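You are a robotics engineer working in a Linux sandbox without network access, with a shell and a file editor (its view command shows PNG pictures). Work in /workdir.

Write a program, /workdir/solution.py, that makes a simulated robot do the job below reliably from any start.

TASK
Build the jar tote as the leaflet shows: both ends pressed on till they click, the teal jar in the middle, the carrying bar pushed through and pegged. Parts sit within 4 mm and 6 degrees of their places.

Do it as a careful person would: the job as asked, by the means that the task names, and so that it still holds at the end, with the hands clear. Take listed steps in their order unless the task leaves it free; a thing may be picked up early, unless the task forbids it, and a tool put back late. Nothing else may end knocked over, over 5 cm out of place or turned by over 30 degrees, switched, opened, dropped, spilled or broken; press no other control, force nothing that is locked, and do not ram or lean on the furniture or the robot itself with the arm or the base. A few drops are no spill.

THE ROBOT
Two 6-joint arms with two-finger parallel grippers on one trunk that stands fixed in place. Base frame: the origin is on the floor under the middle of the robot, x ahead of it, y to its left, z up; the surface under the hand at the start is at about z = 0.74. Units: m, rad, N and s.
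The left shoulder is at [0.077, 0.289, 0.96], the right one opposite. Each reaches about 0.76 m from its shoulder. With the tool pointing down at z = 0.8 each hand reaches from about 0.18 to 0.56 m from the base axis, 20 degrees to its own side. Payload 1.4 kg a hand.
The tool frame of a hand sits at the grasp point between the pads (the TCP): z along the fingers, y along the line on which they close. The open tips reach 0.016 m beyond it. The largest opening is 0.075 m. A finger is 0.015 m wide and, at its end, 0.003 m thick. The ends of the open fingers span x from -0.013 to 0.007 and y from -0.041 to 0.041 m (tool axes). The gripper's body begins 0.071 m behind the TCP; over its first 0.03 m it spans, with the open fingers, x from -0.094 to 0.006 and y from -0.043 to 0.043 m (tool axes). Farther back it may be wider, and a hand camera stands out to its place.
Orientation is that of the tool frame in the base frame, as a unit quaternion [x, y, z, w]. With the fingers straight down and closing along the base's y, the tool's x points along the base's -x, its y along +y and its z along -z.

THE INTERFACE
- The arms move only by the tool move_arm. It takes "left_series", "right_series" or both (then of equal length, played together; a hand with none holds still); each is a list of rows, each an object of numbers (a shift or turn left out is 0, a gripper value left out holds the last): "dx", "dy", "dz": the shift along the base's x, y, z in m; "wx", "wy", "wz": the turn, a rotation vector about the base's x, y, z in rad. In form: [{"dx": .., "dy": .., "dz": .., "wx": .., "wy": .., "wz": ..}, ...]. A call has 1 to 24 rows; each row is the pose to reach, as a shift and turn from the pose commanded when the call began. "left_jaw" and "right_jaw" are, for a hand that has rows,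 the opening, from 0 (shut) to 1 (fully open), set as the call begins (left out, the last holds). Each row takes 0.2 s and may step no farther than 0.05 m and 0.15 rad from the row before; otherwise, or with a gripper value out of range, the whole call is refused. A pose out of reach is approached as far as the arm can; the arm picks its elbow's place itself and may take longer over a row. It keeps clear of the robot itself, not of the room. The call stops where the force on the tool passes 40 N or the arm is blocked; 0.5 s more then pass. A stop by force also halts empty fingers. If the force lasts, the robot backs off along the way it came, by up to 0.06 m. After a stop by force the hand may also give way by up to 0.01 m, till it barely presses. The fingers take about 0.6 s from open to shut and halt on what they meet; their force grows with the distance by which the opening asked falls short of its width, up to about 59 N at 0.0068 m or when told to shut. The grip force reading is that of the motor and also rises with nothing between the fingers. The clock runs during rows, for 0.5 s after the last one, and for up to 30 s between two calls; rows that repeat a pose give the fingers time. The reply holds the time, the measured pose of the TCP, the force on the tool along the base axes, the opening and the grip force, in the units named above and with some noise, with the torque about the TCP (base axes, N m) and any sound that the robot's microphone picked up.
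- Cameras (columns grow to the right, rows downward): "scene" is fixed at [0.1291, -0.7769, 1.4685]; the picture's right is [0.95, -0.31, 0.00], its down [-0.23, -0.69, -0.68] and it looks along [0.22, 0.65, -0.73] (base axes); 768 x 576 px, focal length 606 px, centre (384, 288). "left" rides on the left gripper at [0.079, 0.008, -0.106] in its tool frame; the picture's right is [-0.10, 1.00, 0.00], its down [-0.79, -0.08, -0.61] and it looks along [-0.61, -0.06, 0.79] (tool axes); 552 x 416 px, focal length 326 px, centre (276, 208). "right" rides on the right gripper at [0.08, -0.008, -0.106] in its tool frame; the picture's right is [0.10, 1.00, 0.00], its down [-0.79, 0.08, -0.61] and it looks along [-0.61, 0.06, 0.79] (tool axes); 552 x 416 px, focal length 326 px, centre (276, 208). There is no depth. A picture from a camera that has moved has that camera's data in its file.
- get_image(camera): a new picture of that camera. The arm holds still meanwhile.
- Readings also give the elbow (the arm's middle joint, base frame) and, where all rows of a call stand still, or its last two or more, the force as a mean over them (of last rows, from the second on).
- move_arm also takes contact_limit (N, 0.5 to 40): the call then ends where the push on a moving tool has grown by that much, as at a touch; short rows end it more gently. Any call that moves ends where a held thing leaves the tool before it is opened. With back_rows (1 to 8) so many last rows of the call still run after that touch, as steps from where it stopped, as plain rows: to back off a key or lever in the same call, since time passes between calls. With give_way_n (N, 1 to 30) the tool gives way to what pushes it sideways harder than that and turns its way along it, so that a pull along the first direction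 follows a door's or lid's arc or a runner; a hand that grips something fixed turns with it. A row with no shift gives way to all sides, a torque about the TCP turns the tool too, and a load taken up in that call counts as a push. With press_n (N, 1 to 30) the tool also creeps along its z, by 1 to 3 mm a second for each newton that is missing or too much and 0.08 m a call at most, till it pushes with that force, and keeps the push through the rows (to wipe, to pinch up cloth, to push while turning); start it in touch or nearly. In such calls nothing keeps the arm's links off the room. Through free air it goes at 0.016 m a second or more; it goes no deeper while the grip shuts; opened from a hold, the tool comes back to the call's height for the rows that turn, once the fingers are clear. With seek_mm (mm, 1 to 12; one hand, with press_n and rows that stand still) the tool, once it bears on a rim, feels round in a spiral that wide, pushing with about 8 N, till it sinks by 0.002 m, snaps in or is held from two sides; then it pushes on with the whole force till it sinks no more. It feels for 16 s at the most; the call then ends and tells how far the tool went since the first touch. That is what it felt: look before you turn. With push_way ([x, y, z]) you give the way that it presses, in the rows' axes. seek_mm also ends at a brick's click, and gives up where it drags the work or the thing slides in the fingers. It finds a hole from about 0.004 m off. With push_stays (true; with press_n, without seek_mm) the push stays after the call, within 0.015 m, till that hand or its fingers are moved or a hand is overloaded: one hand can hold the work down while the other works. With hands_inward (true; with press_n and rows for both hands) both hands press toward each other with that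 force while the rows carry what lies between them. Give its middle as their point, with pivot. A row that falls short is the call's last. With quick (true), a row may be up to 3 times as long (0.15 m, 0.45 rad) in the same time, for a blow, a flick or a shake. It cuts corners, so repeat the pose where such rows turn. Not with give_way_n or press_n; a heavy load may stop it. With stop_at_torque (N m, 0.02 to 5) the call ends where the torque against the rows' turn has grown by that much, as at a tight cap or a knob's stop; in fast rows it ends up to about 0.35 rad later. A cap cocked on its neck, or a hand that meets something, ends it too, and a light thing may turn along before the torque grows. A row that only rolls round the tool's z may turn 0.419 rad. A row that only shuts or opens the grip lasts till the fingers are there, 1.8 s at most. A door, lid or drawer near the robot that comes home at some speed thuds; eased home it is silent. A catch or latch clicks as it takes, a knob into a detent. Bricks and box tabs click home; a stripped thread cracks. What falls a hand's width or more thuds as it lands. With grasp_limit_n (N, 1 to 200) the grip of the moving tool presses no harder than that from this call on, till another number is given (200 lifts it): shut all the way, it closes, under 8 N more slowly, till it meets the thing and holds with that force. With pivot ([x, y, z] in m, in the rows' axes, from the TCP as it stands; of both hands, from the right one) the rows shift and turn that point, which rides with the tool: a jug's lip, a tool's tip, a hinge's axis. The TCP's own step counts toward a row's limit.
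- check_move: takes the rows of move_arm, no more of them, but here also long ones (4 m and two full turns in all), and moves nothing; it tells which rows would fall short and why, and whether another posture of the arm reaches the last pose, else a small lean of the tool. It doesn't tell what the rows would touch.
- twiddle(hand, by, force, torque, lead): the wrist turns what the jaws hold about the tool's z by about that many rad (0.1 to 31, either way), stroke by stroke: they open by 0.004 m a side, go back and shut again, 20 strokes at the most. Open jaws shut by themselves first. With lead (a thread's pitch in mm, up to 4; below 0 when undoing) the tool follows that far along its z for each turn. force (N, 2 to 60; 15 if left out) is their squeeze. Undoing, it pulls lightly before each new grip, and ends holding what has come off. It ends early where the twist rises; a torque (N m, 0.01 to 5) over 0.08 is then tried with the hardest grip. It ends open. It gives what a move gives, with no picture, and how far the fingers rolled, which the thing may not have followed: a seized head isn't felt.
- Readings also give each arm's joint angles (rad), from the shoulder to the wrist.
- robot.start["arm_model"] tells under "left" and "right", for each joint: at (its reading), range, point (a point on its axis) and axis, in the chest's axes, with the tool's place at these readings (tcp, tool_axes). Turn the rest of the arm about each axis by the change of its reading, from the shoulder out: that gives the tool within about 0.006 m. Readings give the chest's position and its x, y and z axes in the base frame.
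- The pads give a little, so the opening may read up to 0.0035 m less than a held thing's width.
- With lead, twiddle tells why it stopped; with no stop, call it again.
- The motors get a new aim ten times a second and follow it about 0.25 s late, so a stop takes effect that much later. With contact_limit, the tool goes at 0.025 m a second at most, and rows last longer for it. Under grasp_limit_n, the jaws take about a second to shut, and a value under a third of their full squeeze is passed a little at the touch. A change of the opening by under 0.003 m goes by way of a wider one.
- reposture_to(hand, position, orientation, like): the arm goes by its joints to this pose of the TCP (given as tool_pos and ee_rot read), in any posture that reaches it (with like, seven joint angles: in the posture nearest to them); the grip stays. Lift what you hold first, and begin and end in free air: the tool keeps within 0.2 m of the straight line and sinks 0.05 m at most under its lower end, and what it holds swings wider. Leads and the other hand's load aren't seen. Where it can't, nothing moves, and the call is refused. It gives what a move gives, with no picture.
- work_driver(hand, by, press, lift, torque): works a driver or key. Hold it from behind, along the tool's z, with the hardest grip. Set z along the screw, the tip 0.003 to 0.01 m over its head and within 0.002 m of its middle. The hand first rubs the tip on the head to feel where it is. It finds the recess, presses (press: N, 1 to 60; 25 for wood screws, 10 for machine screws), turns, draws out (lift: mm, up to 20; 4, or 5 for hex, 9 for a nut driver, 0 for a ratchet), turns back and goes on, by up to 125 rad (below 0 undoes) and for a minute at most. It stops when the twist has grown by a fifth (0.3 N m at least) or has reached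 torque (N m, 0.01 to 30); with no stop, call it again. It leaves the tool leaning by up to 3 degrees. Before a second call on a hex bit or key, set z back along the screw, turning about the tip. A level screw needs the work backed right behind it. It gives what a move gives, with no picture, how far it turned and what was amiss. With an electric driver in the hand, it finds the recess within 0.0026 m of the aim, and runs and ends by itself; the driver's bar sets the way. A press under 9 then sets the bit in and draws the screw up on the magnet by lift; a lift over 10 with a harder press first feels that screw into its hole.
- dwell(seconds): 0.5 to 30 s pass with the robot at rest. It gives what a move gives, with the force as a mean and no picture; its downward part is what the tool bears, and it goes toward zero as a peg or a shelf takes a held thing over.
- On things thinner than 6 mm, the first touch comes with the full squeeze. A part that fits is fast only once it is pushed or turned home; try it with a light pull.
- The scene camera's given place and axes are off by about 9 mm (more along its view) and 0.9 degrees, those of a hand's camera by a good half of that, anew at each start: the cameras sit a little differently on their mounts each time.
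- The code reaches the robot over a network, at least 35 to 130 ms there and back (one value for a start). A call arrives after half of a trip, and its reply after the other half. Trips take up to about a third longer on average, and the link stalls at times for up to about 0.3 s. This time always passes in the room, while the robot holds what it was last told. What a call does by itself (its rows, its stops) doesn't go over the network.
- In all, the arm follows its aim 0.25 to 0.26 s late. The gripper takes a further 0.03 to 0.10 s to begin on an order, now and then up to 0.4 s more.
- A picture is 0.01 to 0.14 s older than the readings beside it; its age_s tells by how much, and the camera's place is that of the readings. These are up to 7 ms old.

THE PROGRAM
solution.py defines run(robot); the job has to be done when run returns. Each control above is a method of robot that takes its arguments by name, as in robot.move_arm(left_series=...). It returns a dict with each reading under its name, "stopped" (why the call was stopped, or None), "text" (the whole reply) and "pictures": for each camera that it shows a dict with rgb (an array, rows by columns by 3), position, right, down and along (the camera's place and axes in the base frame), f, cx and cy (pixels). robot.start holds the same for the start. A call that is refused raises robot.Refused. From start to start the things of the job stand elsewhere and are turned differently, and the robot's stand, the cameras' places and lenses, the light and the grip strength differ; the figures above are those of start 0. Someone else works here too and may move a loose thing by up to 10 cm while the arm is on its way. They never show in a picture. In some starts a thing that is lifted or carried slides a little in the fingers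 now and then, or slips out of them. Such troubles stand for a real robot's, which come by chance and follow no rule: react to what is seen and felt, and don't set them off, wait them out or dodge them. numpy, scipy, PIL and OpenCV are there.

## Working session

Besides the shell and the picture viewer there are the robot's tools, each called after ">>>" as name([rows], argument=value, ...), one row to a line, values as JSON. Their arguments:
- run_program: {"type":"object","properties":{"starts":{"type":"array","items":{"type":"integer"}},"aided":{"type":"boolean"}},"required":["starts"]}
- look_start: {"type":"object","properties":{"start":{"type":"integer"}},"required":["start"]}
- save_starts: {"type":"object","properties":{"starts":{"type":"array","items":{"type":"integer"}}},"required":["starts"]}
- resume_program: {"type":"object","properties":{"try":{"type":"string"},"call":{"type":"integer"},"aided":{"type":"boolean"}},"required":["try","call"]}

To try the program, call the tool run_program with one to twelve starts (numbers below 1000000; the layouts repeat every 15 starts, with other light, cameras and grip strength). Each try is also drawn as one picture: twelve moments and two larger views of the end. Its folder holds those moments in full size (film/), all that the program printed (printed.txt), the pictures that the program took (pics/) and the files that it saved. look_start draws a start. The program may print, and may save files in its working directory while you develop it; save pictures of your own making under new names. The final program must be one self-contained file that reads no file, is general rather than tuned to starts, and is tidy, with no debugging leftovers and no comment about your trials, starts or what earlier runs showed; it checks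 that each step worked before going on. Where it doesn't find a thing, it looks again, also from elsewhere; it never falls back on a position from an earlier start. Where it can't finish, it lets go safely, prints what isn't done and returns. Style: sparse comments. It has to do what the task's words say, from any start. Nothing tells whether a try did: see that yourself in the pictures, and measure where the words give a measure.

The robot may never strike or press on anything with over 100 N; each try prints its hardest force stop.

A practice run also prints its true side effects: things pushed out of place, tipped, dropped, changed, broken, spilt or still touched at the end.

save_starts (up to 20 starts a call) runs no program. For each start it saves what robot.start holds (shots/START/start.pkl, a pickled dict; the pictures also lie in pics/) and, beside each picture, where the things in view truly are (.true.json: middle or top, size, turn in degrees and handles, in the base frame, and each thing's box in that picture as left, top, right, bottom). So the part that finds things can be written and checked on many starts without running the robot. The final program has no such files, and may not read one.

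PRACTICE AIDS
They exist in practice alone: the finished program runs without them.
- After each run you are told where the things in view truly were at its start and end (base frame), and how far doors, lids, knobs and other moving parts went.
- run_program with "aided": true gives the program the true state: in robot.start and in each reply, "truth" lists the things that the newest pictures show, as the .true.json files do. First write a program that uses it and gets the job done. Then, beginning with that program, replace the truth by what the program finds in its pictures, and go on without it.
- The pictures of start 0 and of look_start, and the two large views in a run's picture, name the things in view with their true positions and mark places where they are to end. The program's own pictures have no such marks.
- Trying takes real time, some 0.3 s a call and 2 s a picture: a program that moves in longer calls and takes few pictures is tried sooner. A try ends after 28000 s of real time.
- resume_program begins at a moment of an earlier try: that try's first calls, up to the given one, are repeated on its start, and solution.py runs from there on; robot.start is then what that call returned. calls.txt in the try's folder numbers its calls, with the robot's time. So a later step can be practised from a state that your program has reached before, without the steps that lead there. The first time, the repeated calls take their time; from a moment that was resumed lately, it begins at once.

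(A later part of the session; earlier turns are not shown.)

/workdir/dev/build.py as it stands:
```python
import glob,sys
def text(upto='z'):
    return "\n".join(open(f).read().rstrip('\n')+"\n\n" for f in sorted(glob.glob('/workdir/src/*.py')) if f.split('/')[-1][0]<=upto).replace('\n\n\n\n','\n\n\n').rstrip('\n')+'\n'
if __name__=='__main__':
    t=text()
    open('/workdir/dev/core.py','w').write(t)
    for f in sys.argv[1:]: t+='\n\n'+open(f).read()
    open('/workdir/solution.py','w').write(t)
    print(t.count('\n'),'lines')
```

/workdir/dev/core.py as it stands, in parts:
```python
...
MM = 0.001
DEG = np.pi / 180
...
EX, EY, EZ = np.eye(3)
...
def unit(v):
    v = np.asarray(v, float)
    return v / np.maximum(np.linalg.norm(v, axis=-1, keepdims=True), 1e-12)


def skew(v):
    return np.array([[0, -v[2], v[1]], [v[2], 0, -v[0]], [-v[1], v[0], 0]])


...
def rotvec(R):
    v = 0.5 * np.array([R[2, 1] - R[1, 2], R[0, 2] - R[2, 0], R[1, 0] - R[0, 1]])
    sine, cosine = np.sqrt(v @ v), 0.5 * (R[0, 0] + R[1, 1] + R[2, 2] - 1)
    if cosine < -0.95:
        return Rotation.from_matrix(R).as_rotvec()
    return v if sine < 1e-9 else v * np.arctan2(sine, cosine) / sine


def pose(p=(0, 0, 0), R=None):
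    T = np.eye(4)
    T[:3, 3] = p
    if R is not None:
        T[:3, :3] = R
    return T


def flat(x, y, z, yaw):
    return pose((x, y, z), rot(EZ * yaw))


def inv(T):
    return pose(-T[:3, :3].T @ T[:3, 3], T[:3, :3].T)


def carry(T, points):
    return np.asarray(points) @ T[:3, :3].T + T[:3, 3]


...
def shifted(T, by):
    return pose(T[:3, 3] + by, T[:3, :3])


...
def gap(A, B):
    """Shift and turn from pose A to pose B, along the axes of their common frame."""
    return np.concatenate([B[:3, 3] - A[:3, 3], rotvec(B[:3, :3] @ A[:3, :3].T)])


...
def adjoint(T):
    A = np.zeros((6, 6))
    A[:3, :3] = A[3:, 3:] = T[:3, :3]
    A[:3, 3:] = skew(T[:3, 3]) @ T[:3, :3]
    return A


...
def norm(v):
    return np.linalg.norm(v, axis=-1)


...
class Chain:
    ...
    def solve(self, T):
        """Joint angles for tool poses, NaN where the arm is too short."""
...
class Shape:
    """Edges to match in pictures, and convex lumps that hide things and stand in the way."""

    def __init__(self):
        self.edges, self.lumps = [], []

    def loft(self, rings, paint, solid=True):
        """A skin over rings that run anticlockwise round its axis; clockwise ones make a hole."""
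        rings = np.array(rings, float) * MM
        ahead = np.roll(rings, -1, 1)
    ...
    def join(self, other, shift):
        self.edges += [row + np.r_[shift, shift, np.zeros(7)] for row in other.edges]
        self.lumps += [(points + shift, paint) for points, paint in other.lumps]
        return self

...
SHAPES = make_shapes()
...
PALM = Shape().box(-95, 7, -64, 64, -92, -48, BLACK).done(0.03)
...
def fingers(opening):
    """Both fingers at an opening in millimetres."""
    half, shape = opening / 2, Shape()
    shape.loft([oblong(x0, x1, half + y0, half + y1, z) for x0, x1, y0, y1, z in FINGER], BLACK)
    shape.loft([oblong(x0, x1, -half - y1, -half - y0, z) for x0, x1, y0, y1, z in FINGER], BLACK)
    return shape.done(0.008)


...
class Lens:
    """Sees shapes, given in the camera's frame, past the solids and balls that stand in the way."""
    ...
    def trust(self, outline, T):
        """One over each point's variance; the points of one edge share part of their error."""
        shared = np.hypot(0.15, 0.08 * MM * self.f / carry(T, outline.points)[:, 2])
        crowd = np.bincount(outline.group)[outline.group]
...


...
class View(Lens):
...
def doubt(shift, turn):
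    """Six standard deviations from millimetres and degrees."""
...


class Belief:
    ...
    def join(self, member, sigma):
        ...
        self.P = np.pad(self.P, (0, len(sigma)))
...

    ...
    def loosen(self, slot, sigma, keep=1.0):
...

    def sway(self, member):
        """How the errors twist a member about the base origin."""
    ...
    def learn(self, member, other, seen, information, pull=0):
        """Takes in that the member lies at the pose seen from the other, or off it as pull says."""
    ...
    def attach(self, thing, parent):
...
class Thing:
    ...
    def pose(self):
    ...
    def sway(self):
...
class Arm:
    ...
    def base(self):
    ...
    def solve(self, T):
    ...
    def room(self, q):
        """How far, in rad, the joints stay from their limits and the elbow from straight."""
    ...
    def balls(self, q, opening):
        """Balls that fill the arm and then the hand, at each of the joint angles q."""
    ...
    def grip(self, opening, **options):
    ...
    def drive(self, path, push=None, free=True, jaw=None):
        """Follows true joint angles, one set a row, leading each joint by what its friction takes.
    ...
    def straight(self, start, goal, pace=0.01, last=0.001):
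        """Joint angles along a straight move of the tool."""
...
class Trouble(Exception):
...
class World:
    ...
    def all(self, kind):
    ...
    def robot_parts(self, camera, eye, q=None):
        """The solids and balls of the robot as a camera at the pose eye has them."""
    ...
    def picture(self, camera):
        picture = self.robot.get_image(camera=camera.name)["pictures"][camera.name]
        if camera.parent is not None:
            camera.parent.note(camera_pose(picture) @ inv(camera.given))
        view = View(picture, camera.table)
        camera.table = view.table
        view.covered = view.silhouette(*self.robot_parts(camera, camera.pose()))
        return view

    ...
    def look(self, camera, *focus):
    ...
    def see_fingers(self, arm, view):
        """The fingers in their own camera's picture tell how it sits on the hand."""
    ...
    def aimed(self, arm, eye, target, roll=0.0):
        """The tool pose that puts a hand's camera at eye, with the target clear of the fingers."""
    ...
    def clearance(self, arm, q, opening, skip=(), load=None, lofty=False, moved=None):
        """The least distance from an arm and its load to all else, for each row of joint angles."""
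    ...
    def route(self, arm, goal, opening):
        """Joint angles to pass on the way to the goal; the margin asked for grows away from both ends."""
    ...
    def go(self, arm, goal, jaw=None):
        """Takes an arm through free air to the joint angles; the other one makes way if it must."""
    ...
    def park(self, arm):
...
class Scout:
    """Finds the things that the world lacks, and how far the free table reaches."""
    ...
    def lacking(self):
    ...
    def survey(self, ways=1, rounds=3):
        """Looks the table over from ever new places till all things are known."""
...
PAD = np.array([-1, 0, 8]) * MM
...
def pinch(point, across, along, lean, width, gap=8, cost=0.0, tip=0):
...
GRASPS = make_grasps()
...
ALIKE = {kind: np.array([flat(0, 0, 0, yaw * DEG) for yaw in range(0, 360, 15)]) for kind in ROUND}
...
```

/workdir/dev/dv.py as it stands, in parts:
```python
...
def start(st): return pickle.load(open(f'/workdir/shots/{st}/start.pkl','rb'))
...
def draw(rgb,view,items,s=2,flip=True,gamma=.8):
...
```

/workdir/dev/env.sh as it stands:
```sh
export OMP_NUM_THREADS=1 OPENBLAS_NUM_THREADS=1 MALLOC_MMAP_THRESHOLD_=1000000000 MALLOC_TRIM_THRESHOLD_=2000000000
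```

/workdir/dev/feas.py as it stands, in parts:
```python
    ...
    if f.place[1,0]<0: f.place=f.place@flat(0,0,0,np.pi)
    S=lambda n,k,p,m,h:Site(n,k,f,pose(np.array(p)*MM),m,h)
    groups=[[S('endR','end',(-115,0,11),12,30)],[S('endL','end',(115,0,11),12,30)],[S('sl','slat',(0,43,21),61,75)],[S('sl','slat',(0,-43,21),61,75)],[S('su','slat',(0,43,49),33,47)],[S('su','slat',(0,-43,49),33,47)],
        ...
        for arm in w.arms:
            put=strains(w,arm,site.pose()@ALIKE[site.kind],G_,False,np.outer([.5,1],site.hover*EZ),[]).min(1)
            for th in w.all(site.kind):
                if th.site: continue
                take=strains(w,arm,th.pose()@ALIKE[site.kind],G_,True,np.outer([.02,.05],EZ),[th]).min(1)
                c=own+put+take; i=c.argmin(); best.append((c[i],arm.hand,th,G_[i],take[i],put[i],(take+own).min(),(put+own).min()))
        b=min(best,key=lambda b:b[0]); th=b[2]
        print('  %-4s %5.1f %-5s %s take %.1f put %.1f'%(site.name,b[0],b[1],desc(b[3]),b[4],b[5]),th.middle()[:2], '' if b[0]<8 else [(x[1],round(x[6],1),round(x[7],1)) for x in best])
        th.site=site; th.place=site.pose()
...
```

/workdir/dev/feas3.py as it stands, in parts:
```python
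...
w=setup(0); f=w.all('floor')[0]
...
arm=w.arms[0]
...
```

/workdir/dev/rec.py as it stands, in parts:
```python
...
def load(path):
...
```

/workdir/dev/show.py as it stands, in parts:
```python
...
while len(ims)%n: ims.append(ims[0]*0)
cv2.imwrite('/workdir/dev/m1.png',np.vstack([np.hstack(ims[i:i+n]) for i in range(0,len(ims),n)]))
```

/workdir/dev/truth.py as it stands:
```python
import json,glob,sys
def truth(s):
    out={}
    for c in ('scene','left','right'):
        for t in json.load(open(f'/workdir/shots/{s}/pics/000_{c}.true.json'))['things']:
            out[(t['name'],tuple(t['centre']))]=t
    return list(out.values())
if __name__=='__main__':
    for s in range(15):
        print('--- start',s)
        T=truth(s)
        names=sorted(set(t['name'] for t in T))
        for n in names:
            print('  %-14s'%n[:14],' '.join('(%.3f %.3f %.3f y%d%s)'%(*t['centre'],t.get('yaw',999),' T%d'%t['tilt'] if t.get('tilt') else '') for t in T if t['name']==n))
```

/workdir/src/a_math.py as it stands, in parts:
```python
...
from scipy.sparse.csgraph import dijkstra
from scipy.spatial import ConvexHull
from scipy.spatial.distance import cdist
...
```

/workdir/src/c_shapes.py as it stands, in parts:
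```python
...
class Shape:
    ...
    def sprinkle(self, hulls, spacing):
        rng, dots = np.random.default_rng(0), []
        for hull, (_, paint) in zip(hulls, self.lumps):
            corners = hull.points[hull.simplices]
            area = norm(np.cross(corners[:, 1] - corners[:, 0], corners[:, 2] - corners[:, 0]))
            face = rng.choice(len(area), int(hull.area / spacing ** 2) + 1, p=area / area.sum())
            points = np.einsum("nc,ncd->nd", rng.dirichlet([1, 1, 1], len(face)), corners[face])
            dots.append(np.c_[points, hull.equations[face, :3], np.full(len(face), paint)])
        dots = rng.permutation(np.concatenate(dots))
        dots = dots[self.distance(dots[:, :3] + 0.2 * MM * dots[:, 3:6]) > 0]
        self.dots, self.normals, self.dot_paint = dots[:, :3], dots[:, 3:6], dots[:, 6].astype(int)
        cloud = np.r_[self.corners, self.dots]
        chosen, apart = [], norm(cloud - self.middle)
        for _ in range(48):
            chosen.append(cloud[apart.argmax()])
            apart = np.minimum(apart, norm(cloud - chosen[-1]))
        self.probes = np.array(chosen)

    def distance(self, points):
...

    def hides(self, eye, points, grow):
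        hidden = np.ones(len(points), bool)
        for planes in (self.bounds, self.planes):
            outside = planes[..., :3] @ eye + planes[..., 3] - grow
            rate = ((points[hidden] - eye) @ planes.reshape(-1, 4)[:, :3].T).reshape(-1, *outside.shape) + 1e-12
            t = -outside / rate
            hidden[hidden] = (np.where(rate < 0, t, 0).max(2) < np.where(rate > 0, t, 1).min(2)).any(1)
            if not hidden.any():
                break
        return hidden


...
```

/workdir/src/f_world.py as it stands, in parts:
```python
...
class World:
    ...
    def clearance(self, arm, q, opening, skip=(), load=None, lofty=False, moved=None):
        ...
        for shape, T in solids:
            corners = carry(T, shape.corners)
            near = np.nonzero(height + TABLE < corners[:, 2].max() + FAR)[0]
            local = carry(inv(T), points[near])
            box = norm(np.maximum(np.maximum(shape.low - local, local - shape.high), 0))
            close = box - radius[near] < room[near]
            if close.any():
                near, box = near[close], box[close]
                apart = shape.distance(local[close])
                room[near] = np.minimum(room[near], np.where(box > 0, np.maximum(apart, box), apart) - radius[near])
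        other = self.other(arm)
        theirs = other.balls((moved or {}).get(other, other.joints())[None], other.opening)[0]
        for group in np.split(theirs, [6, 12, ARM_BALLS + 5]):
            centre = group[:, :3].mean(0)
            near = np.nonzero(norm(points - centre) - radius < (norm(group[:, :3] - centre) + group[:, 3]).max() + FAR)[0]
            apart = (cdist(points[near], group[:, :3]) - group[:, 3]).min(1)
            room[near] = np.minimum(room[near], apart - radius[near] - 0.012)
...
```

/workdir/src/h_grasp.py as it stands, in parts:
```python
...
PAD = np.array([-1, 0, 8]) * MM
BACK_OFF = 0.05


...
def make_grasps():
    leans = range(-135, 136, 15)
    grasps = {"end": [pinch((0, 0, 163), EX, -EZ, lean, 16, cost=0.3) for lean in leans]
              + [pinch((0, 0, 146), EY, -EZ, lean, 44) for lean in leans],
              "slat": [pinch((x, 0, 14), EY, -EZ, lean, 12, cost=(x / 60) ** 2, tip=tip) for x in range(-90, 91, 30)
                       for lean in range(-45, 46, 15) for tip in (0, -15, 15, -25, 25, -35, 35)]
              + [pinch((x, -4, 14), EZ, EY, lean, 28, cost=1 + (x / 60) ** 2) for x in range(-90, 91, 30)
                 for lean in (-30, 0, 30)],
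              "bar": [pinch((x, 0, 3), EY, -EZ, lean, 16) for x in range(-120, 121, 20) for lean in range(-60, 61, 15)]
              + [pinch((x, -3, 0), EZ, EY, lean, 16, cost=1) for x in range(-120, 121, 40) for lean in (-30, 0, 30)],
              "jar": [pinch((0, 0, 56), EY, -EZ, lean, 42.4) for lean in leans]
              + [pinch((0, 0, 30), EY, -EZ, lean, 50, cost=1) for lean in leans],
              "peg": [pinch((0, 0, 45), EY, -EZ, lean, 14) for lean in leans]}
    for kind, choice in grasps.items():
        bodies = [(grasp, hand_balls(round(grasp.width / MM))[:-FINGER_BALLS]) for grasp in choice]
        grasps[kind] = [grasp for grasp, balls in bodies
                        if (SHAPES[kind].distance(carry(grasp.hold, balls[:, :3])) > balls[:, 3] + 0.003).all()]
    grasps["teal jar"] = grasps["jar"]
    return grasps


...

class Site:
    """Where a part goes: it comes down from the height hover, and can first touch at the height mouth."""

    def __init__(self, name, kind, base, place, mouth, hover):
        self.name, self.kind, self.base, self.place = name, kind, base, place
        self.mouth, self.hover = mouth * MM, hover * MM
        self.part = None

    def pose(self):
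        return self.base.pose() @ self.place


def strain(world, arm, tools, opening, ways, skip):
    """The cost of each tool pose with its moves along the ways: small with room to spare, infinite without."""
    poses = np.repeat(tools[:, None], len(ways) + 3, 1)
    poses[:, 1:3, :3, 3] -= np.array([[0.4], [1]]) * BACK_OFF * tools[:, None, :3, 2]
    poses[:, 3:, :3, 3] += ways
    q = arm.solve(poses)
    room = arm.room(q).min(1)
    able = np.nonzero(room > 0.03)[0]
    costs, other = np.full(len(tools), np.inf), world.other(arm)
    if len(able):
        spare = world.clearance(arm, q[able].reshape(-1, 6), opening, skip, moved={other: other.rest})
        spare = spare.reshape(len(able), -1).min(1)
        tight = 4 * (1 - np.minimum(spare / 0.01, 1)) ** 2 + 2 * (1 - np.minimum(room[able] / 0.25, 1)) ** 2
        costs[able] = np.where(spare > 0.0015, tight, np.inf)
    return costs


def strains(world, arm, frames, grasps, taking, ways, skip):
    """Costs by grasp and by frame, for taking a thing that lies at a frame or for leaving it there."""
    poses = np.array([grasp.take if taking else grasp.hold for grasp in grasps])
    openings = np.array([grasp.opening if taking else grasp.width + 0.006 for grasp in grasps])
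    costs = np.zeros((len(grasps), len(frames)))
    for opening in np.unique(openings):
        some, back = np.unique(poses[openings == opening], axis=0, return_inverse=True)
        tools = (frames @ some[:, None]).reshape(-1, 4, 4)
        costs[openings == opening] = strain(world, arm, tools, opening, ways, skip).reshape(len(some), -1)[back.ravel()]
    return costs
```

```bash
cd /workdir; . dev/env.sh; python - <<'E'
def sub(f,a,b,n=1):
    s=open(f).read(); assert s.count(a)>=1,(f,a); open(f,'w').write(s.replace(a,b))
sub('src/a_math.py','import ConvexHull','import ConvexHull, KDTree')
sub('src/c_shapes.py','''        cloud = np.r_[self.corners, self.dots]
        chosen, apart''','''        cloud = np.r_[self.corners, self.dots]
        self.tree, self.spacing = KDTree(cloud), spacing
        chosen, apart''')
sub('src/c_shapes.py','''    def hides(self''','''    def apart(self, points):
        """The distance, truer off edges and corners than the planes alone give it."""
        planes = self.distance(points)
        rounded = np.sqrt(np.maximum(self.tree.query(points)[0] ** 2 - 2 * self.spacing ** 2, 0))
        return np.where(planes > 0, np.maximum(planes, rounded), planes)

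    def hides(self''')
sub('src/f_world.py','apart = shape.distance(local[close])','apart = shape.apart(local[close])')
E
cat > dev/sub.py <<'E'
def sub(f,a,b):
    f=f if f.startswith('/') else '/workdir/src/'+f
    s=open(f).read(); assert s.count(a)==1,(f,s.count(a),a); open(f,'w').write(s.replace(a,b))
def between(f,a,b,new):
    f=f if f.startswith('/') else '/workdir/src/'+f
    s=open(f).read(); assert s.count(a)==1,(f,s.count(a),a); i=s.index(a); j=s.index(b,i+1) if b else len(s); open(f,'w').write(s[:i]+new+s[j:])
E
python dev/build.py; cd dev; time python feas3.py | head -14
```

```text
1470 lines
21  -45  -26  -17  -22  -16  -20  -20  -17  -10  -19  -19   -5    5  -10
21  -30  -20  -19   -7   -6    1    6   -5  -12  -12   -5   -6  -15  -25
21  -15  -14    1    8    8    8   -1   -2   -2    0  -15  -23  -13  -23
21    0    7    9    9   -1   -1   -1   -7   -8  -19  -20  -15    .    .
21   15    5   -3  -19  -34  -40  -37    .    .    .    .    .    .    .
21   30  -25    .    .    .    .    .    .    .    .    .    .    .  -15
21   45    .    .    .    .    .    .    .    .    .    .    .  -14  -11
49  -45  -20  -17  -22   -8   -2   -0    2  -10  -15  -15   -5    5  -10
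49  -30  -20  -19   -4   10   10   10    1   -4   -4    1   -6  -16  -24
49  -15  -14    1   12   11    8   -1   -1   -1    0  -14  -21  -13  -21
49    0    7   20   12    4    3    4   11   -4  -19  -20    .    .    .
49   15    8    9   -2  -10    .    .    .    .    .    .    .    .    .
49   30    .    .    .    .    .    .    .    .    .    .    .    .  -15
49   45    .    .    .    .    .    .    .    .    .    .    .  -14  -11
real	0m2.323s
user	0m1.216s
sys	0m1.009s
```

```bash
cd /workdir/dev; . ./env.sh; cat >> feas3.py <<'E'
for x,lean in ((0,0),(-30,0),(-15,-15)):
  for s in (0,3):
    g=pinch((x,0,14),EY,-EZ,lean,12); T=f.pose()@pose((0,.043,.021))@ALIKE['slat'][s]@g.hold
    for up in (0,.07):
        q=arm.solve(shifted(T,up*EZ)[None])
        if arm.room(q)[0]<.03: print('no',q); continue
        b=arm.balls(q,.018)[0]; b[:16,3]+=.008
        for t in w.things:
            d=t.shape.apart(carry(inv(t.pose()),b[:,:3]))-b[:,3]
            if d.min()<.008: print(x,lean,s,up,t.kind,d.argmin(),d.min()*1000,carry(inv(f.pose()),b[d.argmin(),:3])*1000,b[d.argmin(),3])
E
python feas3.py | tail -n +43
```

```text
no [[-0.79  0.71  0.14 -0.83 -0.01  2.34]]
no [[-0.79  0.58  0.03 -0.6  -0.01  2.34]]
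0 0 3 0 end 13 -7.147595470061184 [-98.17  -0.09 219.35] 0.045
0 0 3 0 end 16 7.227400097373951 [ 86.  43. 161.] 0.022
no [[-0.84  0.77  0.01 -0.77 -0.01  2.39]]
no [[-0.84  0.66 -0.1  -0.55 -0.01  2.39]]
-30 0 3 0 end 16 -1.0000000000002367 [116.  43. 161.] 0.022
no [[-0.89  0.91 -0.26 -0.44  0.15  2.46]]
no [[-0.89  0.82 -0.38 -0.22  0.15  2.45]]
-15 -15 3 0 end 16 -0.7302317794556195 [130.68  43.   134.45] 0.022
```

```bash
cd /workdir; . dev/env.sh; cd dev; python - <<'E'
from sub import *
sub('h_grasp.py','''    leans = range(-135, 136, 15)
''','''    leans = range(-130, 131, 10)
''')
sub('h_grasp.py','''for x in range(-90, 91, 30)
                       for lean in range(-45, 46, 15) for tip in''','''for x in range(-90, 91, 15)
                       for lean in range(-40, 41, 10) for tip in''')
sub('h_grasp.py','BACK_OFF = 0.05\n','BACK, ABOVE = 0.025, 0.035\n')
between('h_grasp.py','class Site:',None,'''class Site:
    """Where a part goes: it comes down from the height hover, and can first touch at the height mouth.

    A part that spans two others lies midway between its places in them.
    """

    def __init__(self, name, kind, anchors, mouth, hover, keys):
        self.name, self.kind = name, kind
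        self.bases = [base for base, _ in anchors]
        self.points = np.array([point for _, point in anchors]) * MM
        self.mouth, self.hover, self.keys = mouth * MM, hover * MM, np.array(keys) * MM
        self.part = None

    def pose(self):
        points = [carry(base.pose(), point) for base, point in zip(self.bases, self.points)]
        if len(points) == 1:
            return pose(points[0], self.bases[0].pose()[:3, :3])
        along = unit(points[1] - points[0])
        across = unit(np.cross(sum(base.pose()[:3, 2] for base in self.bases), along))
        return pose(np.mean(points, 0), np.c_[along, across, np.cross(along, across)])


def strain(world, arm, tools, opening, moves, skip):
    """The cost of each tool pose with its moves, back and by a shift: small with room to spare, else infinite."""
    poses = np.repeat(tools[:, None], len(moves), 1)
    poses[..., :3, 3] += moves[:, 1:] - moves[:, :1] * tools[:, None, :3, 2]
    q = arm.solve(poses)
    room = arm.room(q).min(1)
    able = np.nonzero(room > 0.03)[0]
    costs, other = np.full(len(tools), np.inf), world.other(arm)
    for some in np.array_split(able, len(able) // 200 + 1):
        if len(some):
            spare = world.clearance(arm, q[some].reshape(-1, 6), opening, skip, moved={other: other.rest})
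            spare = spare.reshape(len(some), -1).min(1)
            tight = 4 * (1 - np.minimum(spare / 0.01, 1)) ** 2 + 2 * (1 - np.minimum(room[some] / 0.25, 1)) ** 2
            costs[some] = np.where(spare > 0.0015, tight, np.inf)
    return costs


def strains(world, arm, frames, tools, openings, moves, skip):
    """Costs by tool pose, given in a thing's frame, and by frame."""
    costs = np.zeros((len(tools), len(frames)))
    for opening in np.unique(openings):
        some, back = np.unique(tools[openings == opening], axis=0, return_inverse=True)
        found = strain(world, arm, (frames @ some[:, None]).reshape(-1, 4, 4), opening, moves, skip)
        costs[openings == opening] = found.reshape(len(some), -1)[back.ravel()]
    return costs


def taking(world, arm, thing, grasps):
    moves = np.array([(0, 0, 0, 0), (BACK, 0, 0, 0), (BACK, 0, 0, ABOVE), (0, 0, 0, 0.045)])
    return strains(world, arm, thing.pose() @ ALIKE[thing.kind], np.array([grasp.take for grasp in grasps]),
                   np.array([grasp.opening for grasp in grasps]), moves, [thing])


def leaving(world, arm, site, grasps, skip=()):
    moves = np.outer([0, 0.3, 0.6, 1], np.r_[0, site.hover * EZ])
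    return strains(world, arm, site.pose() @ ALIKE[site.kind], np.array([grasp.hold for grasp in grasps]),
                   np.array([grasp.width + 0.006 for grasp in grasps]), moves, skip)
''')
between('/workdir/dev/feas.py',"    S=lambda","    groups=","    S=lambda n,k,p,m,h:Site(n,k,[(f,p)],m,h,[])\n")
sub('/workdir/dev/feas.py',"strains(w,arm,site.pose()@ALIKE[site.kind],G_,False,np.outer([.5,1],site.hover*EZ),[])","leaving(w,arm,site,G_)")
sub('/workdir/dev/feas.py',"strains(w,arm,th.pose()@ALIKE[site.kind],G_,True,np.outer([.02,.05],EZ),[th])","taking(w,arm,th,G_)")
sub('/workdir/dev/feas.py',"round(x[6],1),round(x[7],1)","'%.1f %.1f'%x[6:8]")
E
cd ..; python dev/build.py; cd dev; python feas.py 0 1 2 3 4 5 6 7 > /tmp/fa.txt & python feas.py 8 9 10 11 12 13 14 > /tmp/fb.txt; wait; cat /tmp/fa.txt /tmp/fb.txt | awk '/^start/ || /inf/ || $2>4' | cut -c1-200; head -13 /tmp/fa.txt
```

```text
1490 lines
start 0
  cpu 10.6
start 1
  cpu 6.9
start 2
  cpu 7.6
start 3
  cpu 6.9
start 4
  cpu 7.8
start 5
  cpu 8.0
start 6
  cpu 7.8
start 7
  cpu 8.2
start 8
  cpu 9.1
start 9
  su     4.8 right p[-30, 0, 14] w12 lean-40 tip15 take 2.0 put 1.1 [0.51 0.1 ] 
  cpu 8.0
start 10
  cpu 7.6
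start 11
  cpu 8.2
start 12
  cpu 8.3
start 13
  cpu 7.8
start 14
  su     4.4 left  p[-30, 0, 14] w12 lean-20 tip0 take 1.8 put 2.2 [0.45 0.25] 
  cpu 9.0
start 0
  endR   1.0 left  p[0, 0, 163] w16 lean-50 tip0 take 0.0 put 0.0 [0.51 0.19] 
  endL   0.4 left  p[0, 0, 163] w16 lean-20 tip0 take 0.0 put 0.0 [0.52 0.26] 
  sl     0.8 right p[-30, 0, 14] w12 lean-20 tip0 take 0.2 put 0.2 [0.24 0.2 ] 
  sl     0.8 left  p[-30, 0, 14] w12 lean-20 tip0 take 0.3 put 0.1 [0.29 0.  ] 
  su     0.5 left  p[0, 0, 14] w12 lean0 tip0 take 0.0 put 0.4 [0.4  0.27] 
  su     1.4 right p[-45, 0, 14] w12 lean-10 tip0 take 0.2 put 0.6 [ 0.48 -0.04] 
  jL     1.4 right p[0, 0, 56] w42 lean-40 tip0 take 0.0 put 0.9 [ 0.45 -0.33] 
  jM     0.0 right p[0, 0, 56] w42 lean0 tip0 take 0.0 put 0.0 [ 0.26 -0.32] 
  jR     0.4 right p[0, 0, 56] w42 lean0 tip0 take 0.0 put 0.4 [ 0.33 -0.32] 
  pL     1.6 right p[0, 0, 45] w14 lean-30 tip0 take 0.0 put 1.3 [ 0.24 -0.51] 
  pR     1.6 right p[0, 0, 45] w14 lean0 tip0 take 0.0 put 1.6 [ 0.31 -0.5 ] 
  cpu 10.6
```

```bash
cd /workdir; head -5 runs/014_start2/calls.txt; tail -2 runs/014_start2/calls.txt; ls runs/014_start2/pics | head -8; cat > src/i_skill.py <<'E'
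# ---------------------------------------------------------------- taking and fitting

class Moved(Trouble):
    pass


def trace(*a):
    pass


def unsure(spread, points):
    """The largest standard deviation that a spread of twists gives any of the points."""
    levers = np.array([np.c_[np.eye(3), -skew(point)] for point in points])
    return np.sqrt(np.linalg.eigvalsh(levers @ spread @ levers.transpose(0, 2, 1)).max())


class Fitter:
    def __init__(self, world):
        self.world = world

    def glide(self, arm, goal, pace=0.012, **options):
        path = arm.straight(arm.pose(), goal, pace)
        if np.isnan(path).any():
            raise Trouble(f"out of the {arm.hand} arm's reach")
        if not arm.drive(path, **options):
            raise Trouble(f"the {arm.hand} arm was stopped: {arm.reply['stopped']}")

    def settle(self, arm, goal, within=0.001):
        for _ in range(3):
            if norm(gap(arm.pose(), goal)[:3]) > within:
                self.glide(arm, goal)

    def confirm(self, arm, thing):
        before = inv(arm.pose()) @ thing.pose()
        if thing not in self.world.look(arm.camera, thing):
            raise Moved(f"the {thing.kind} is not where it was")
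        change = gap(before, inv(arm.pose()) @ thing.pose())
        trace('confirm', change)

    def pick(self, arm, thing, grasp):
        world = self.world

        def tool(back=0.0, above=0.0):
            return shifted(thing.pose() @ grasp.take @ pose(-back * EZ), above * EZ)

        world.park(world.other(arm))
        world.go(arm, arm.solve(tool(BACK, ABOVE)), jaw=grasp.opening)
        self.confirm(arm, thing)
        self.glide(arm, tool(BACK))
        self.confirm(arm, thing)
        self.glide(arm, tool(), 0.006)
        self.settle(arm, tool(), 0.0015)
        trace('at grasp', gap(tool(), arm.pose()))
        arm.grip(0)
        trace('width', arm.opening)
        if abs(arm.opening + 0.001 - grasp.width) > 0.004:
            arm.grip(grasp.opening)
            self.glide(arm, tool(BACK))
            raise Moved(f"the fingers missed the {thing.kind}")
        self.seize(arm, thing, grasp)
        self.glide(arm, shifted(arm.pose(), 0.045 * EZ), 0.008, free=False)
        self.confirm(arm, thing)

    def seize(self, arm, thing, grasp):
        """The fingers have shut on a thing, which centres and squares it between them."""
        belief = self.world.belief
        belief.attach(thing, arm)
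        arm.held, thing.site = thing, None
        pinched = carry(grasp.hold, PAD)
        expected = inv(grasp.hold)
        tipped = norm(gap(grasp.hold, grasp.take)[3:]) > 0
        if tipped:
            thing.place = expected
        frame = np.linalg.solve(thing.sway(), adjoint(arm.pose() @ pose(PAD)))
        belief.loosen(thing.slot, frame * doubt((0.5, 3, 4 if tipped else 0.5), (4, 0.7, 4)))
        there = adjoint(pose(-PAD))
        information = there.T @ np.diag(np.array([0, 1, 0, 1, 0, 1]) / doubt(0.25, 0.5) ** 2) @ there
        belief.learn(thing, arm, expected, information)

    def release(self, arm, base, opening):
        thing, arm.held = arm.held, None
        arm.grip(opening)
        self.world.belief.attach(thing, base)
        self.world.belief.loosen(thing.slot, doubt(1, 1))

    def telling(self, camera, eye, thing):
        """The information on a thing's twist about the base origin that a picture from eye would give."""
        world, T = self.world, inv(eye) @ thing.pose()
        outline = camera.lens.outline(thing.shape, T, world.blockers(thing, eye, world.robot_parts(camera, eye)))
        if outline.rim.sum() < 20:
            return np.zeros((6, 6))
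        slopes = camera.lens.slopes(outline, T) @ adjoint(inv(eye))
        return slopes.T * camera.lens.trust(outline, T) @ slopes

    def watch(self, arm, bases, points, sweep):
        """Takes the other hand's camera to where it best tells how the held thing lies to the bases."""
        world, rng = self.world, self.world.rng
        watcher, thing, count = world.other(arm), arm.held, 500
        turn, rise, far, roll = rng.uniform((-np.pi, 0.1, 0.11, -2.5), (np.pi, 1.2, 0.3, 2.5), (count, 4)).T
        targets = rng.dirichlet(np.ones(len(points)), count) @ points
        eyes = targets + far[:, None] * np.c_[np.cos(turn) * np.cos(rise), np.sin(turn) * np.cos(rise), np.sin(rise)]
        q = watcher.solve(np.array([world.aimed(watcher, *each) for each in zip(eyes, targets, roll)]))
        q = q[watcher.room(q) > 0.08]
        for joints in sweep:
            if len(q):
                q = q[world.clearance(watcher, q, watcher.opening, lofty=True, moved={arm: joints}) > 0.018]
        H = world.belief.sway(thing) - world.belief.sway(bases[0])
        around = adjoint(pose(points.mean(0)))
        spread = H @ world.belief.P @ H.T + (around * doubt(1, 0.3) ** 2) @ around.T
        loose = np.linalg.inv((around * doubt(3, 0.5) ** 2) @ around.T)
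        scores = []
        for T in watcher.tool(q[:30]):
            eye = T @ watcher.camera.place
            held = self.telling(watcher.camera, eye, thing)
            fixed = loose + sum(self.telling(watcher.camera, eye, base) for base in bases)
            between = held @ np.linalg.solve(held + fixed, fixed)
            scores.append(unsure(np.linalg.solve(np.eye(6) + spread @ between, spread), points))
        trace('watch', len(q), np.sort(scores)[:4] / MM)
        for best in np.argsort(scores)[:3]:
            if world.route(watcher, q[best], watcher.opening) is not None:
                world.go(watcher, q[best])
                return watcher.camera
        return None
E
cat > dev/harness.py <<'E'
"development wrapper: counts calls, logs looks, writes checkpoints"
import core,pickle,time,os,numpy as np
from core import *
np.set_printoptions(precision=2,suppress=True,linewidth=200)
U6=np.repeat([MM,DEG],3)
class Bot:
    def __init__(s,r): s.r=r; s.start=r.start; s.Refused=r.Refused; s.n=0; s.last=r.start; s.truth={}
    def __getstate__(s): return dict(n=s.n)
    def __setstate__(s,d): s.__dict__.update(d)
    def __getattr__(s,name):
        if name.startswith('_'): raise AttributeError(name)
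        def call(**a):
            r=getattr(s.r,name)(**a); s.n+=1; s.last=r
            if name!='get_image':
                extra=[l for l in r.get('text','').split('\n') if l.split(':')[0] not in r and l.strip()]
                if r.get('stopped') or extra or r.get('sound'): say('   >>',name,r.get('stopped'),r.get('sound'),extra)
            return r
        return call
B=None; LOG=None
def say(*a):
    out=[]
    for x in a:
        if isinstance(x,np.ndarray) and x.shape==(6,): x=np.round(x/U6,1)
        if isinstance(x,float): x='%.4g'%x
        out.append(str(x))
    print('[%d t%.0f c%.0f]'%(B.n,B.last['time'],time.process_time()),*out,flush=True)
    with open('live.txt','a') as f: print('[%d t%.0f c%.0f]'%(B.n,B.last['time'],time.process_time()),*out,file=f)
core.trace=say
_check=World.check
def check(w,view,camera,things,focus=()):
    e0=inv(camera.pose()); before={t:e0@t.pose() for t in w.things}; m={t:t.misses for t in w.things}
    seen=_check(w,view,camera,things,focus); e=camera.pose()
    p=B.last['pictures'][camera.name]
    pickle.dump(dict(n=B.n,cam=camera.name,jpg=cv2.imencode('.png',p['rgb'],[cv2.IMWRITE_PNG_COMPRESSION,1])[1],f=p['f'],cx=p['cx'],cy=p['cy'],eye=e,truth=B.last.get('truth'),
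        things=[(t.kind,before.get(t),inv(e)@t.pose(),'+' if t in seen else '-' if t.misses>m[t] else '?' if t in things else ' ',t in focus) for t in w.things],
        arms=[(a.opening,inv(e)@a.pose()) for a in w.arms],balls=w.robot_parts(camera,e)[1]),LOG); LOG.flush()
    if focus and len(focus)<4: say('look',camera.name,' '.join(t.kind[:3]+('+' if t in seen else '-' if t.misses>m[t] else '?')+'*'*(t in focus) for t in things))
    return seen
World.check=check
def begin(robot):
    "returns the saved state when resumed"
    global B,LOG
    LOG=open('looks.pkl','wb')
    if robot.start['time']>0:
        bot,state=pickle.load(open(open('/workdir/dev/resume.txt').read().strip(),'rb')); n=bot.n; bot.__init__(robot); bot.n=n; B=bot
        return B,state
    B=Bot(robot); return B,None
class P(pickle.Pickler):
    def reducer_override(s,o):
        if isinstance(o,Shape):
            for k,v in SHAPES.items():
                if v is o: return shape_of,(k,)
        return NotImplemented
def shape_of(k): return SHAPES[k]
def checkpoint(state,w,label=''):
    for a in w.arms: a.reply={k:v for k,v in a.reply.items() if k!='pictures'}
    with open('ck%d.pkl'%B.n,'wb') as f: P(f).dump((B,state))
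    say('== checkpoint',label)
E
cat > dev/looks.py <<'E'
"looks.py run size n1 n2 ... : overlays of logged looks; n:x,y,half crops"
from dv import *
import sys,glob
def load_looks(run):
    f=open(f'/workdir/runs/{run}/looks.pkl','rb'); L={}
    while True:
        try: r=pickle.load(f); L[r['n']]=r
        except Exception: return L
def pic(r): return dict(rgb=cv2.imdecode(r['jpg'],1),f=r['f'],cx=r['cx'],cy=r['cy'])
def blockers(r,i): return ([(SHAPES[t[0]],t[2],.0007) for j,t in enumerate(r['things']) if j!=i]+[(s,T,.001) for o,T in r['arms'] for s in (fingers(round(o/MM)),PALM)],r['balls'])
def render(r,s=2,plain=False,before=False):
    p=pic(r); v=Lens(p); col={'+':(0,255,255),'-':(0,0,255),'?':(255,0,255),' ':(255,255,0)}
    items=[] if plain else [(SHAPES[t[0]],t[1] if before else t[2],blockers(r,i),col[t[3]]) for i,t in enumerate(r['things'])]
    return draw(p['rgb'],v,items,s,r['cam']!='scene')
if __name__=='__main__':
    L=load_looks(sys.argv[1]); size=int(sys.argv[2]); ims=[]
    for a in sys.argv[3:] or [str(n) for n in L]:
        plain='p' in a; before='b' in a; a=a.replace('p','').replace('b',''); n=int(a.split(':')[0]); r=L[n]
        if ':' in a:
            x,y,h=map(float,a.split(':')[1].split(',')); s=max(2,int(size/(2*h*552))); im=render(r,s,plain,before); H,W=im.shape[:2]
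            im=cv2.getRectSubPix(im,(int(2*h*W),int(1.5*h*W)),(x*W,y*H))
        else: im=render(r,1 if size<500 else 2,plain,before)
        im=cv2.resize(im,(size,size*3//4),interpolation=cv2.INTER_AREA).copy(); cv2.putText(im,f"{n} {r['cam']}",(4,14),0,.45,(0,255,255),1); ims.append(im)
    k=max(1,min(len(ims),1700//size))
    while len(ims)%k: ims.append(ims[0]*0)
    cv2.imwrite('/workdir/dev/m1.png',np.vstack([np.hstack(ims[i:i+k]) for i in range(0,len(ims),k)]))
E
cat > dev/x_end.py <<'E'
import sys; sys.path.insert(0,'/workdir/dev')
from harness import *
def choose(w,site,things):
    G_=GRASPS[site.kind]; own=np.array([g.cost for g in G_]); best=[]
    for arm in w.arms:
        put=leaving(w,arm,site,G_)
        for th in things:
            take=taking(w,arm,th,G_); c=own+put.min(1)+take.min(1); i=c.argmin()
            best.append((c[i],arm,th,G_[i],take[i].argmin(),put[i].argmin()))
    return min(best,key=lambda b:b[0])
def run(robot):
    bot,state=begin(robot)
    if state is None:
        w=World(bot); sc=Scout(w)
        for arm in w.arms: w.see_fingers(arm,View(robot.start['pictures'][arm.hand],arm.camera.table))
        sc.survey(); say('lacking',sc.lacking(),w.wall,w.leaflet); checkpoint((w,sc),w)
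    else: w,sc=state
    F=Fitter(w); f=w.all('floor')[0]
    if f.place[1,0]<0: f.place=f.place@flat(0,0,0,np.pi)
    for x in (-115,115):
        site=Site('end','end',[(f,(x,0,11))],12,40,[(0,-20,0),(0,20,0)])
        c,arm,th,g,s0,s1=choose(w,site,[t for t in w.all('end') if t.site is None]); say('plan',c,arm.hand,carry(g.hold,PAD),g.hold[:3,2])
        th.place=th.place@ALIKE['end'][s0]; F.pick(arm,th,g); say('hold',gap(inv(g.hold),th.place))
        th.place=th.place@inv(ALIKE['end'][s1])
        goal=lambda h: site.pose()@pose(h*EZ)@inv(th.place)
        def err(h): 
            T=inv(site.pose())@th.pose(); e=(carry(T,site.keys)-site.keys-h*EZ)/MM
            return e.round(1).tolist(),'tilt',(rotvec(T[:3,:3])/DEG).round(1),'sd %.2f'%(unsure(w.belief.spread(th,f),carry(inv(f.pose())@site.pose(),site.keys))/MM),'F',np.round(arm.reply[arm.hand+'_force'],1)
        w.go(arm,arm.solve(goal(site.hover))); w.look(arm.camera,th,f); say('hover',*err(site.hover))
        F.glide(arm,goal(.024)); say('high',*err(.024))
        cam=F.watch(arm,[f],carry(site.pose(),site.keys+.012*EZ),arm.solve(np.array([goal(0),goal(site.hover)])))
        w.look(cam,th,f); say('watched',*err(.024))
        F.glide(arm,goal(.015),.003); say('near',*err(.015)); w.look(cam,th,f); say('watched',*err(.015))
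        F.settle(arm,goal(.015),.0007); say('near',*err(.015)); w.look(cam,th,f); say('watched',*err(.015))
        for h in (.008,.003,-.002,-.008,-.015,-.022):
            path=arm.straight(goal(h+.006),goal(h),.002); ok=arm.drive(path,free=False); say('push',h,ok,*err(0))
            if h in (.003,-.008,-.022): w.look(cam,th,f); say('watched',*err(0))
            if not ok: break
        say(arm.reply['text'])
        arm.drive(arm.straight(arm.pose(),arm.pose()@pose(.0001*EZ)),free=False); say('relaxed',*err(0))
        F.release(arm,f,g.opening); th.site=site; w.look(cam,th,f); F.glide(arm,shifted(arm.pose(),.04*EZ)); w.look(arm.camera,th,f); w.look(cam,th,f); say('left',*err(0))
        checkpoint((w,sc),w)
E
python dev/build.py; cp dev/x_end.py solution.py
```

```text
1 3.6 s move_arm
2 8.1 s move_arm
3 8.2 s get_image
4 12.6 s move_arm
5 12.6 s get_image
126 120.0 s move_arm
127 120.0 s get_image
000_left.json
000_left.png
000_right.json
000_right.png
000_scene.json
000_scene.png
004_right.json
004_right.png
1615 lines
```

>>> run_program(starts=[0], aided=true)

```text
start 0: the program crashed; ended at 11 s after 5 calls; force stops 0; side effects: none; picture: runs/015_start0/film.png
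truly, at the start (base frame, m): tote floor middle [0.384, -0.024, 0.751], turned -91.0 degrees; turned peg middle [0.24, -0.507, 0.766], turned 113.0 degrees; turned peg middle [0.31, -0.492, 0.766], turned 152.0 degrees; side slat middle [0.481, -0.038, 0.754], turned -93.0 degrees; side slat middle [0.293, 0.004, 0.754], turned -90.0 degrees; side slat middle [0.237, 0.205, 0.754], turned -94.0 degrees; side slat middle [0.396, 0.268, 0.754], turned 96.0 degrees; painted jar middle [0.447, -0.324, 0.77], turned -41.0 degrees; painted jar middle [0.257, -0.313, 0.77], turned 3.0 degrees; painted jar middle [0.33, -0.315, 0.77], turned -101.0 degrees; carrying bar middle [0.402, -0.235, 0.748], turned -5.0 degrees; tote end middle [0.519, 0.258, 0.833], turned -99.0 degrees; tote end middle [0.508, 0.189, 0.833], turned -99.0 degrees; slotted stand middle [0.513, 0.224, 0.758], turned -99.0 degrees; peg block middle [0.295, -0.405, 0.754], turned -90.0 degrees; leaflet middle [0.713, 0.013, 0.873], turned -87.0 degrees
truly, at the end (base frame, m): tote floor middle [0.384, -0.024, 0.751], turned -91.0 degrees; turned peg middle [0.24, -0.507, 0.766], turned 113.0 degrees; turned peg middle [0.31, -0.492, 0.766], turned 152.0 degrees; side slat middle [0.481, -0.038, 0.754], turned -93.0 degrees; side slat middle [0.293, 0.004, 0.754], turned -90.0 degrees; side slat middle [0.237, 0.205, 0.754], turned -94.0 degrees; side slat middle [0.396, 0.268, 0.754], turned 96.0 degrees; painted jar middle [0.447, -0.324, 0.77], turned -41.0 degrees; painted jar middle [0.257, -0.313, 0.77], turned 3.0 degrees; painted jar middle [0.33, -0.315, 0.77], turned -101.0 degrees; carrying bar middle [0.402, -0.235, 0.748], turned -5.0 degrees; tote end middle [0.519, 0.258, 0.833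], turned -99.0 degrees; tote end middle [0.508, 0.189, 0.833], turned -99.0 degrees; slotted stand middle [0.513, 0.224, 0.758], turned -99.0 degrees; peg block middle [0.295, -0.405, 0.754], turned -90.0 degrees
Traceback (most recent call last):
  File "solution.py", line 16, in run
    sc.survey(); say('lacking',sc.lacking(),w.wall,w.leaflet); checkpoint((w,sc),w)
    ~~~~~~~~~^^
  File "/workdir/dev/core.py", line 1376, in survey
    self.scan(arm.camera, ways, 0.04 * again)
    ~~~~~~~~~^^^^^^^^^^^^^^^^^^^^^^^^^^^^^^^^
  File "/workdir/dev/core.py", line 1337, in scan
    world.check(view, camera, world.things, world.all("slat") + world.all("bar"))
    ~~~~~~~~~~~^^^^^^^^^^^^^^^^^^^^^^^^^^^^^^^^^^^^^^^^^^^^^^^^^^^^^^^^^^^^^^^^^^
  File "/workdir/dev/harness.py", line 37, in check
    if focus and len(focus)<4: say('look',camera.name,' '.join(t.kind[:3]+('+' if t in seen else '-' if t.misses>m[t] else '?')+'*'*(t in focus) for t in things))
                               ~~~^^^^^^^^^^^^^^^^^^^^^^^^^^^^^^^^^^^^^^^^^^^^^^^^^^^^^^^^^^^^^^^^^^^^^^^^^^^^^^^^^^^^^^^^^^^^^^^^^^^^^^^^^^^^^^^^^^^^^^^^^^^^^^^^
  File "/workdir/dev/harness.py", line 26, in say
    print('[%d t%.0f c%.0f]'%(B.n,B.last['time'],time.process_time()),*out,flush=True)
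                                  ~~~~~~^^^^^^^^
KeyError: 'time'
```

```bash
cd /workdir/dev; python - <<'E'
from sub import *
f='/workdir/dev/harness.py'
sub(f,"s.n+=1; s.last=r","s.n+=1; s.last=r; s.t=r.get('time',s.t)")
sub(f,"s.truth={}","s.t=r.start.get('time',0)")
s=open(f).read().replace("B.last['time']","B.t").replace("if robot.start['time']>0:","if robot.start.get('time',1)>0:"); open(f,'w').write(s)
E
cat ../runs/015_start0/live.txt
```

```text
cat: ../runs/015_start0/live.txt: No such file or directory
```

>>> run_program(starts=[0], aided=true)

```text
start 0: the program ran to its end; ended at 164 s after 104 calls; force stops 0; side effects: none; picture: runs/016_start0/film.png
truly, at the start (base frame, m): tote floor middle [0.384, -0.024, 0.751], turned -91.0 degrees; turned peg middle [0.24, -0.507, 0.766], turned 113.0 degrees; turned peg middle [0.31, -0.492, 0.766], turned 152.0 degrees; side slat middle [0.481, -0.038, 0.754], turned -93.0 degrees; side slat middle [0.293, 0.004, 0.754], turned -90.0 degrees; side slat middle [0.237, 0.205, 0.754], turned -94.0 degrees; side slat middle [0.396, 0.268, 0.754], turned 96.0 degrees; painted jar middle [0.447, -0.324, 0.77], turned -41.0 degrees; painted jar middle [0.257, -0.313, 0.77], turned 3.0 degrees; painted jar middle [0.33, -0.315, 0.77], turned -101.0 degrees; carrying bar middle [0.402, -0.235, 0.748], turned -5.0 degrees; tote end middle [0.519, 0.258, 0.833], turned -99.0 degrees; tote end middle [0.508, 0.189, 0.833], turned -99.0 degrees; slotted stand middle [0.513, 0.224, 0.758], turned -99.0 degrees; peg block middle [0.295, -0.405, 0.754], turned -90.0 degrees; leaflet middle [0.713, 0.013, 0.873], turned -87.0 degrees
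truly, at the end (base frame, m): tote floor middle [0.383, -0.024, 0.751], turned -90.0 degrees; turned peg middle [0.24, -0.507, 0.766], turned 113.0 degrees; turned peg middle [0.31, -0.492, 0.766], turned 152.0 degrees; side slat middle [0.481, -0.038, 0.754], turned -93.0 degrees; side slat middle [0.293, 0.004, 0.754], turned -90.0 degrees; side slat middle [0.237, 0.205, 0.754], turned -94.0 degrees; side slat middle [0.396, 0.268, 0.754], turned 96.0 degrees; painted jar middle [0.447, -0.324, 0.77], turned -41.0 degrees; painted jar middle [0.257, -0.313, 0.77], turned 3.0 degrees; painted jar middle [0.33, -0.315, 0.77], turned -101.0 degrees; carrying bar middle [0.402, -0.235, 0.748], turned -5.0 degrees; tote end middle [0.384, 0.091, 0.838], turned -91.0 degrees; tote end middle [0.382, -0.139, 0.838], turned -91.0 degrees; slotted stand middle [0.513, 0.224, 0.758], turned -99.0 degrees; leaflet middle [0.713, 0.013, 0.873], turned -87.0 degrees; peg block middle [0.295, -0.405, 0.754], turned -90.0 degrees
2 F [-0.3  0.7 -1.2]
[90 t149 c22] push 0.008 True [[0.2, -0.7, 9.2], [0.1, -0.7, 9.2]] tilt [-0.1 -0.1  0.1] sd 0.65 F [ 0.  -0.7  1. ]
[91 t151 c22] push 0.003 True [[-0.3, -0.2, 8.8], [-0.1, -0.2, 8.8]] tilt [ 0.  -0.  -0.2] sd 0.68 F [1.1 0.2 6.1]
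[92 t151 c22] look right flo+* sla+ sla+ sla? sla? bar? end? end+*
[92 t151 c22] watched [[-0.1, -0.3, 9.1], [0.1, -0.3, 9.1]] tilt [-0.  -0.1 -0.2] sd 0.22 F [1.1 0.2 6.1]
[93 t153 c22] push -0.002 True [[0.6, -0.4, 0.9], [0.6, -0.4, 1.0]] tilt [ 0.1 -0.2 -0. ] sd 0.59 F [2.5 0.6 3.4]
[94 t154 c22] push -0.008 True [[-1.1, -1.2, 0.5], [-1.0, -1.2, 0.3]] tilt [-0.2  0.2 -0.1] sd 0.72 F [ 0.7 -1.   7.2]
[95 t154 c23] look right flo+* sla+ sla+ sla? sla? bar? end? end+*
[95 t154 c23] watched [[0.8, 0.1, 0.7], [1.1, 0.1, 0.9]] tilt [ 0.2 -0.5 -0.5] sd 0.24 F [ 0.7 -1.   7.2]
[96 t156 c23] push -0.015 True [[0.3, -2.6, 0.8], [0.5, -2.6, 0.4]] tilt [-0.6 -0.  -0.2] sd 0.61 F [ 0.7 -1.5 10.2]
[97 t158 c23] push -0.022 True [[-0.9, -4.0, 0.4], [-0.8, -4.0, -0.3]] tilt [-1.1  0.3 -0.1] sd 0.75 F [-0.7 -1.4 13. ]
[98 t158 c23] look right flo+* sla+ sla+ sla? sla? bar? end? end+*
[98 t158 c23] watched [[1.2, -0.3, 0.7], [1.5, -0.3, 0.9]] tilt [ 0.2 -0.6 -0.5] sd 0.26 F [-0.7 -1.4 13. ]
[98 t158 c23] time: 157.9
left_tool_pos: [0.3817, 0.0846, 0.9237]
left_ee_rot: [0.002, 0.978, -0.019, 0.206]
left_force: [-0.7, -1.4, 13.0]
left_wrist_torque: [0.5, 0.41, 0.08]
left_grip_width: 0.0151
left_grasp_force: 59.4
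left_joint angles: [0.616, 0.262, 0.0, 1.759, 0.754, 1.773, 0.572]
left_elbow: [0.1306, 0.2501, 1.2151]
right_tool_pos: [0.3966, 0.0162, 0.8763]
right_ee_rot: [0.118, 0.938, 0.303, -0.122]
right_force: [-0.5, -0.8, 0.0]
right_wrist_torque: [0.02, 0.04, 0.03]
right_grip_width: 0.0199
right_grasp_force: 0.1
right_joint angles: [0.48, 0.775, 0.0, 1.368, 0.827, 0.923, 0.785]
right_elbow: [0.2422, -0.2062, 1.1492]
left joints allow a turn about the tool's z of: [2.793, -1.396]
chest position: [-0.0002, 0.0001, 0.96]
chest axes: [[1.0, 0.0, 0.0002], [0.0, 1.0, 0.0], [-0.0002, 0.0, 1.0]]
[99 t159 c23] relaxed [[1.3, -0.9, 2.3], [1.7, -0.9, 2.3]] tilt [ 0.1 -0.6 -0.6] sd 0.44 F [-0.1 -1.1 -0.4]
[101 t161 c24] look right flo+* sla+ sla+ sla? sla? bar? end? end+*
[103 t163 c24] look left flo+* sla+ sla? sla? sla? bar? end+ end+*
[104 t163 c24] look right flo+* sla+ sla+ sla? sla? bar? end? end+*
[104 t163 c24] left [[0.8, 0.2, 0.8], [1.1, 0.2, 1.0]] tilt [ 0.4 -0.3 -0.4] sd 0.17 F [ 1.7 -1.1 -0.1]
[104 t163 c24] == checkpoint
```

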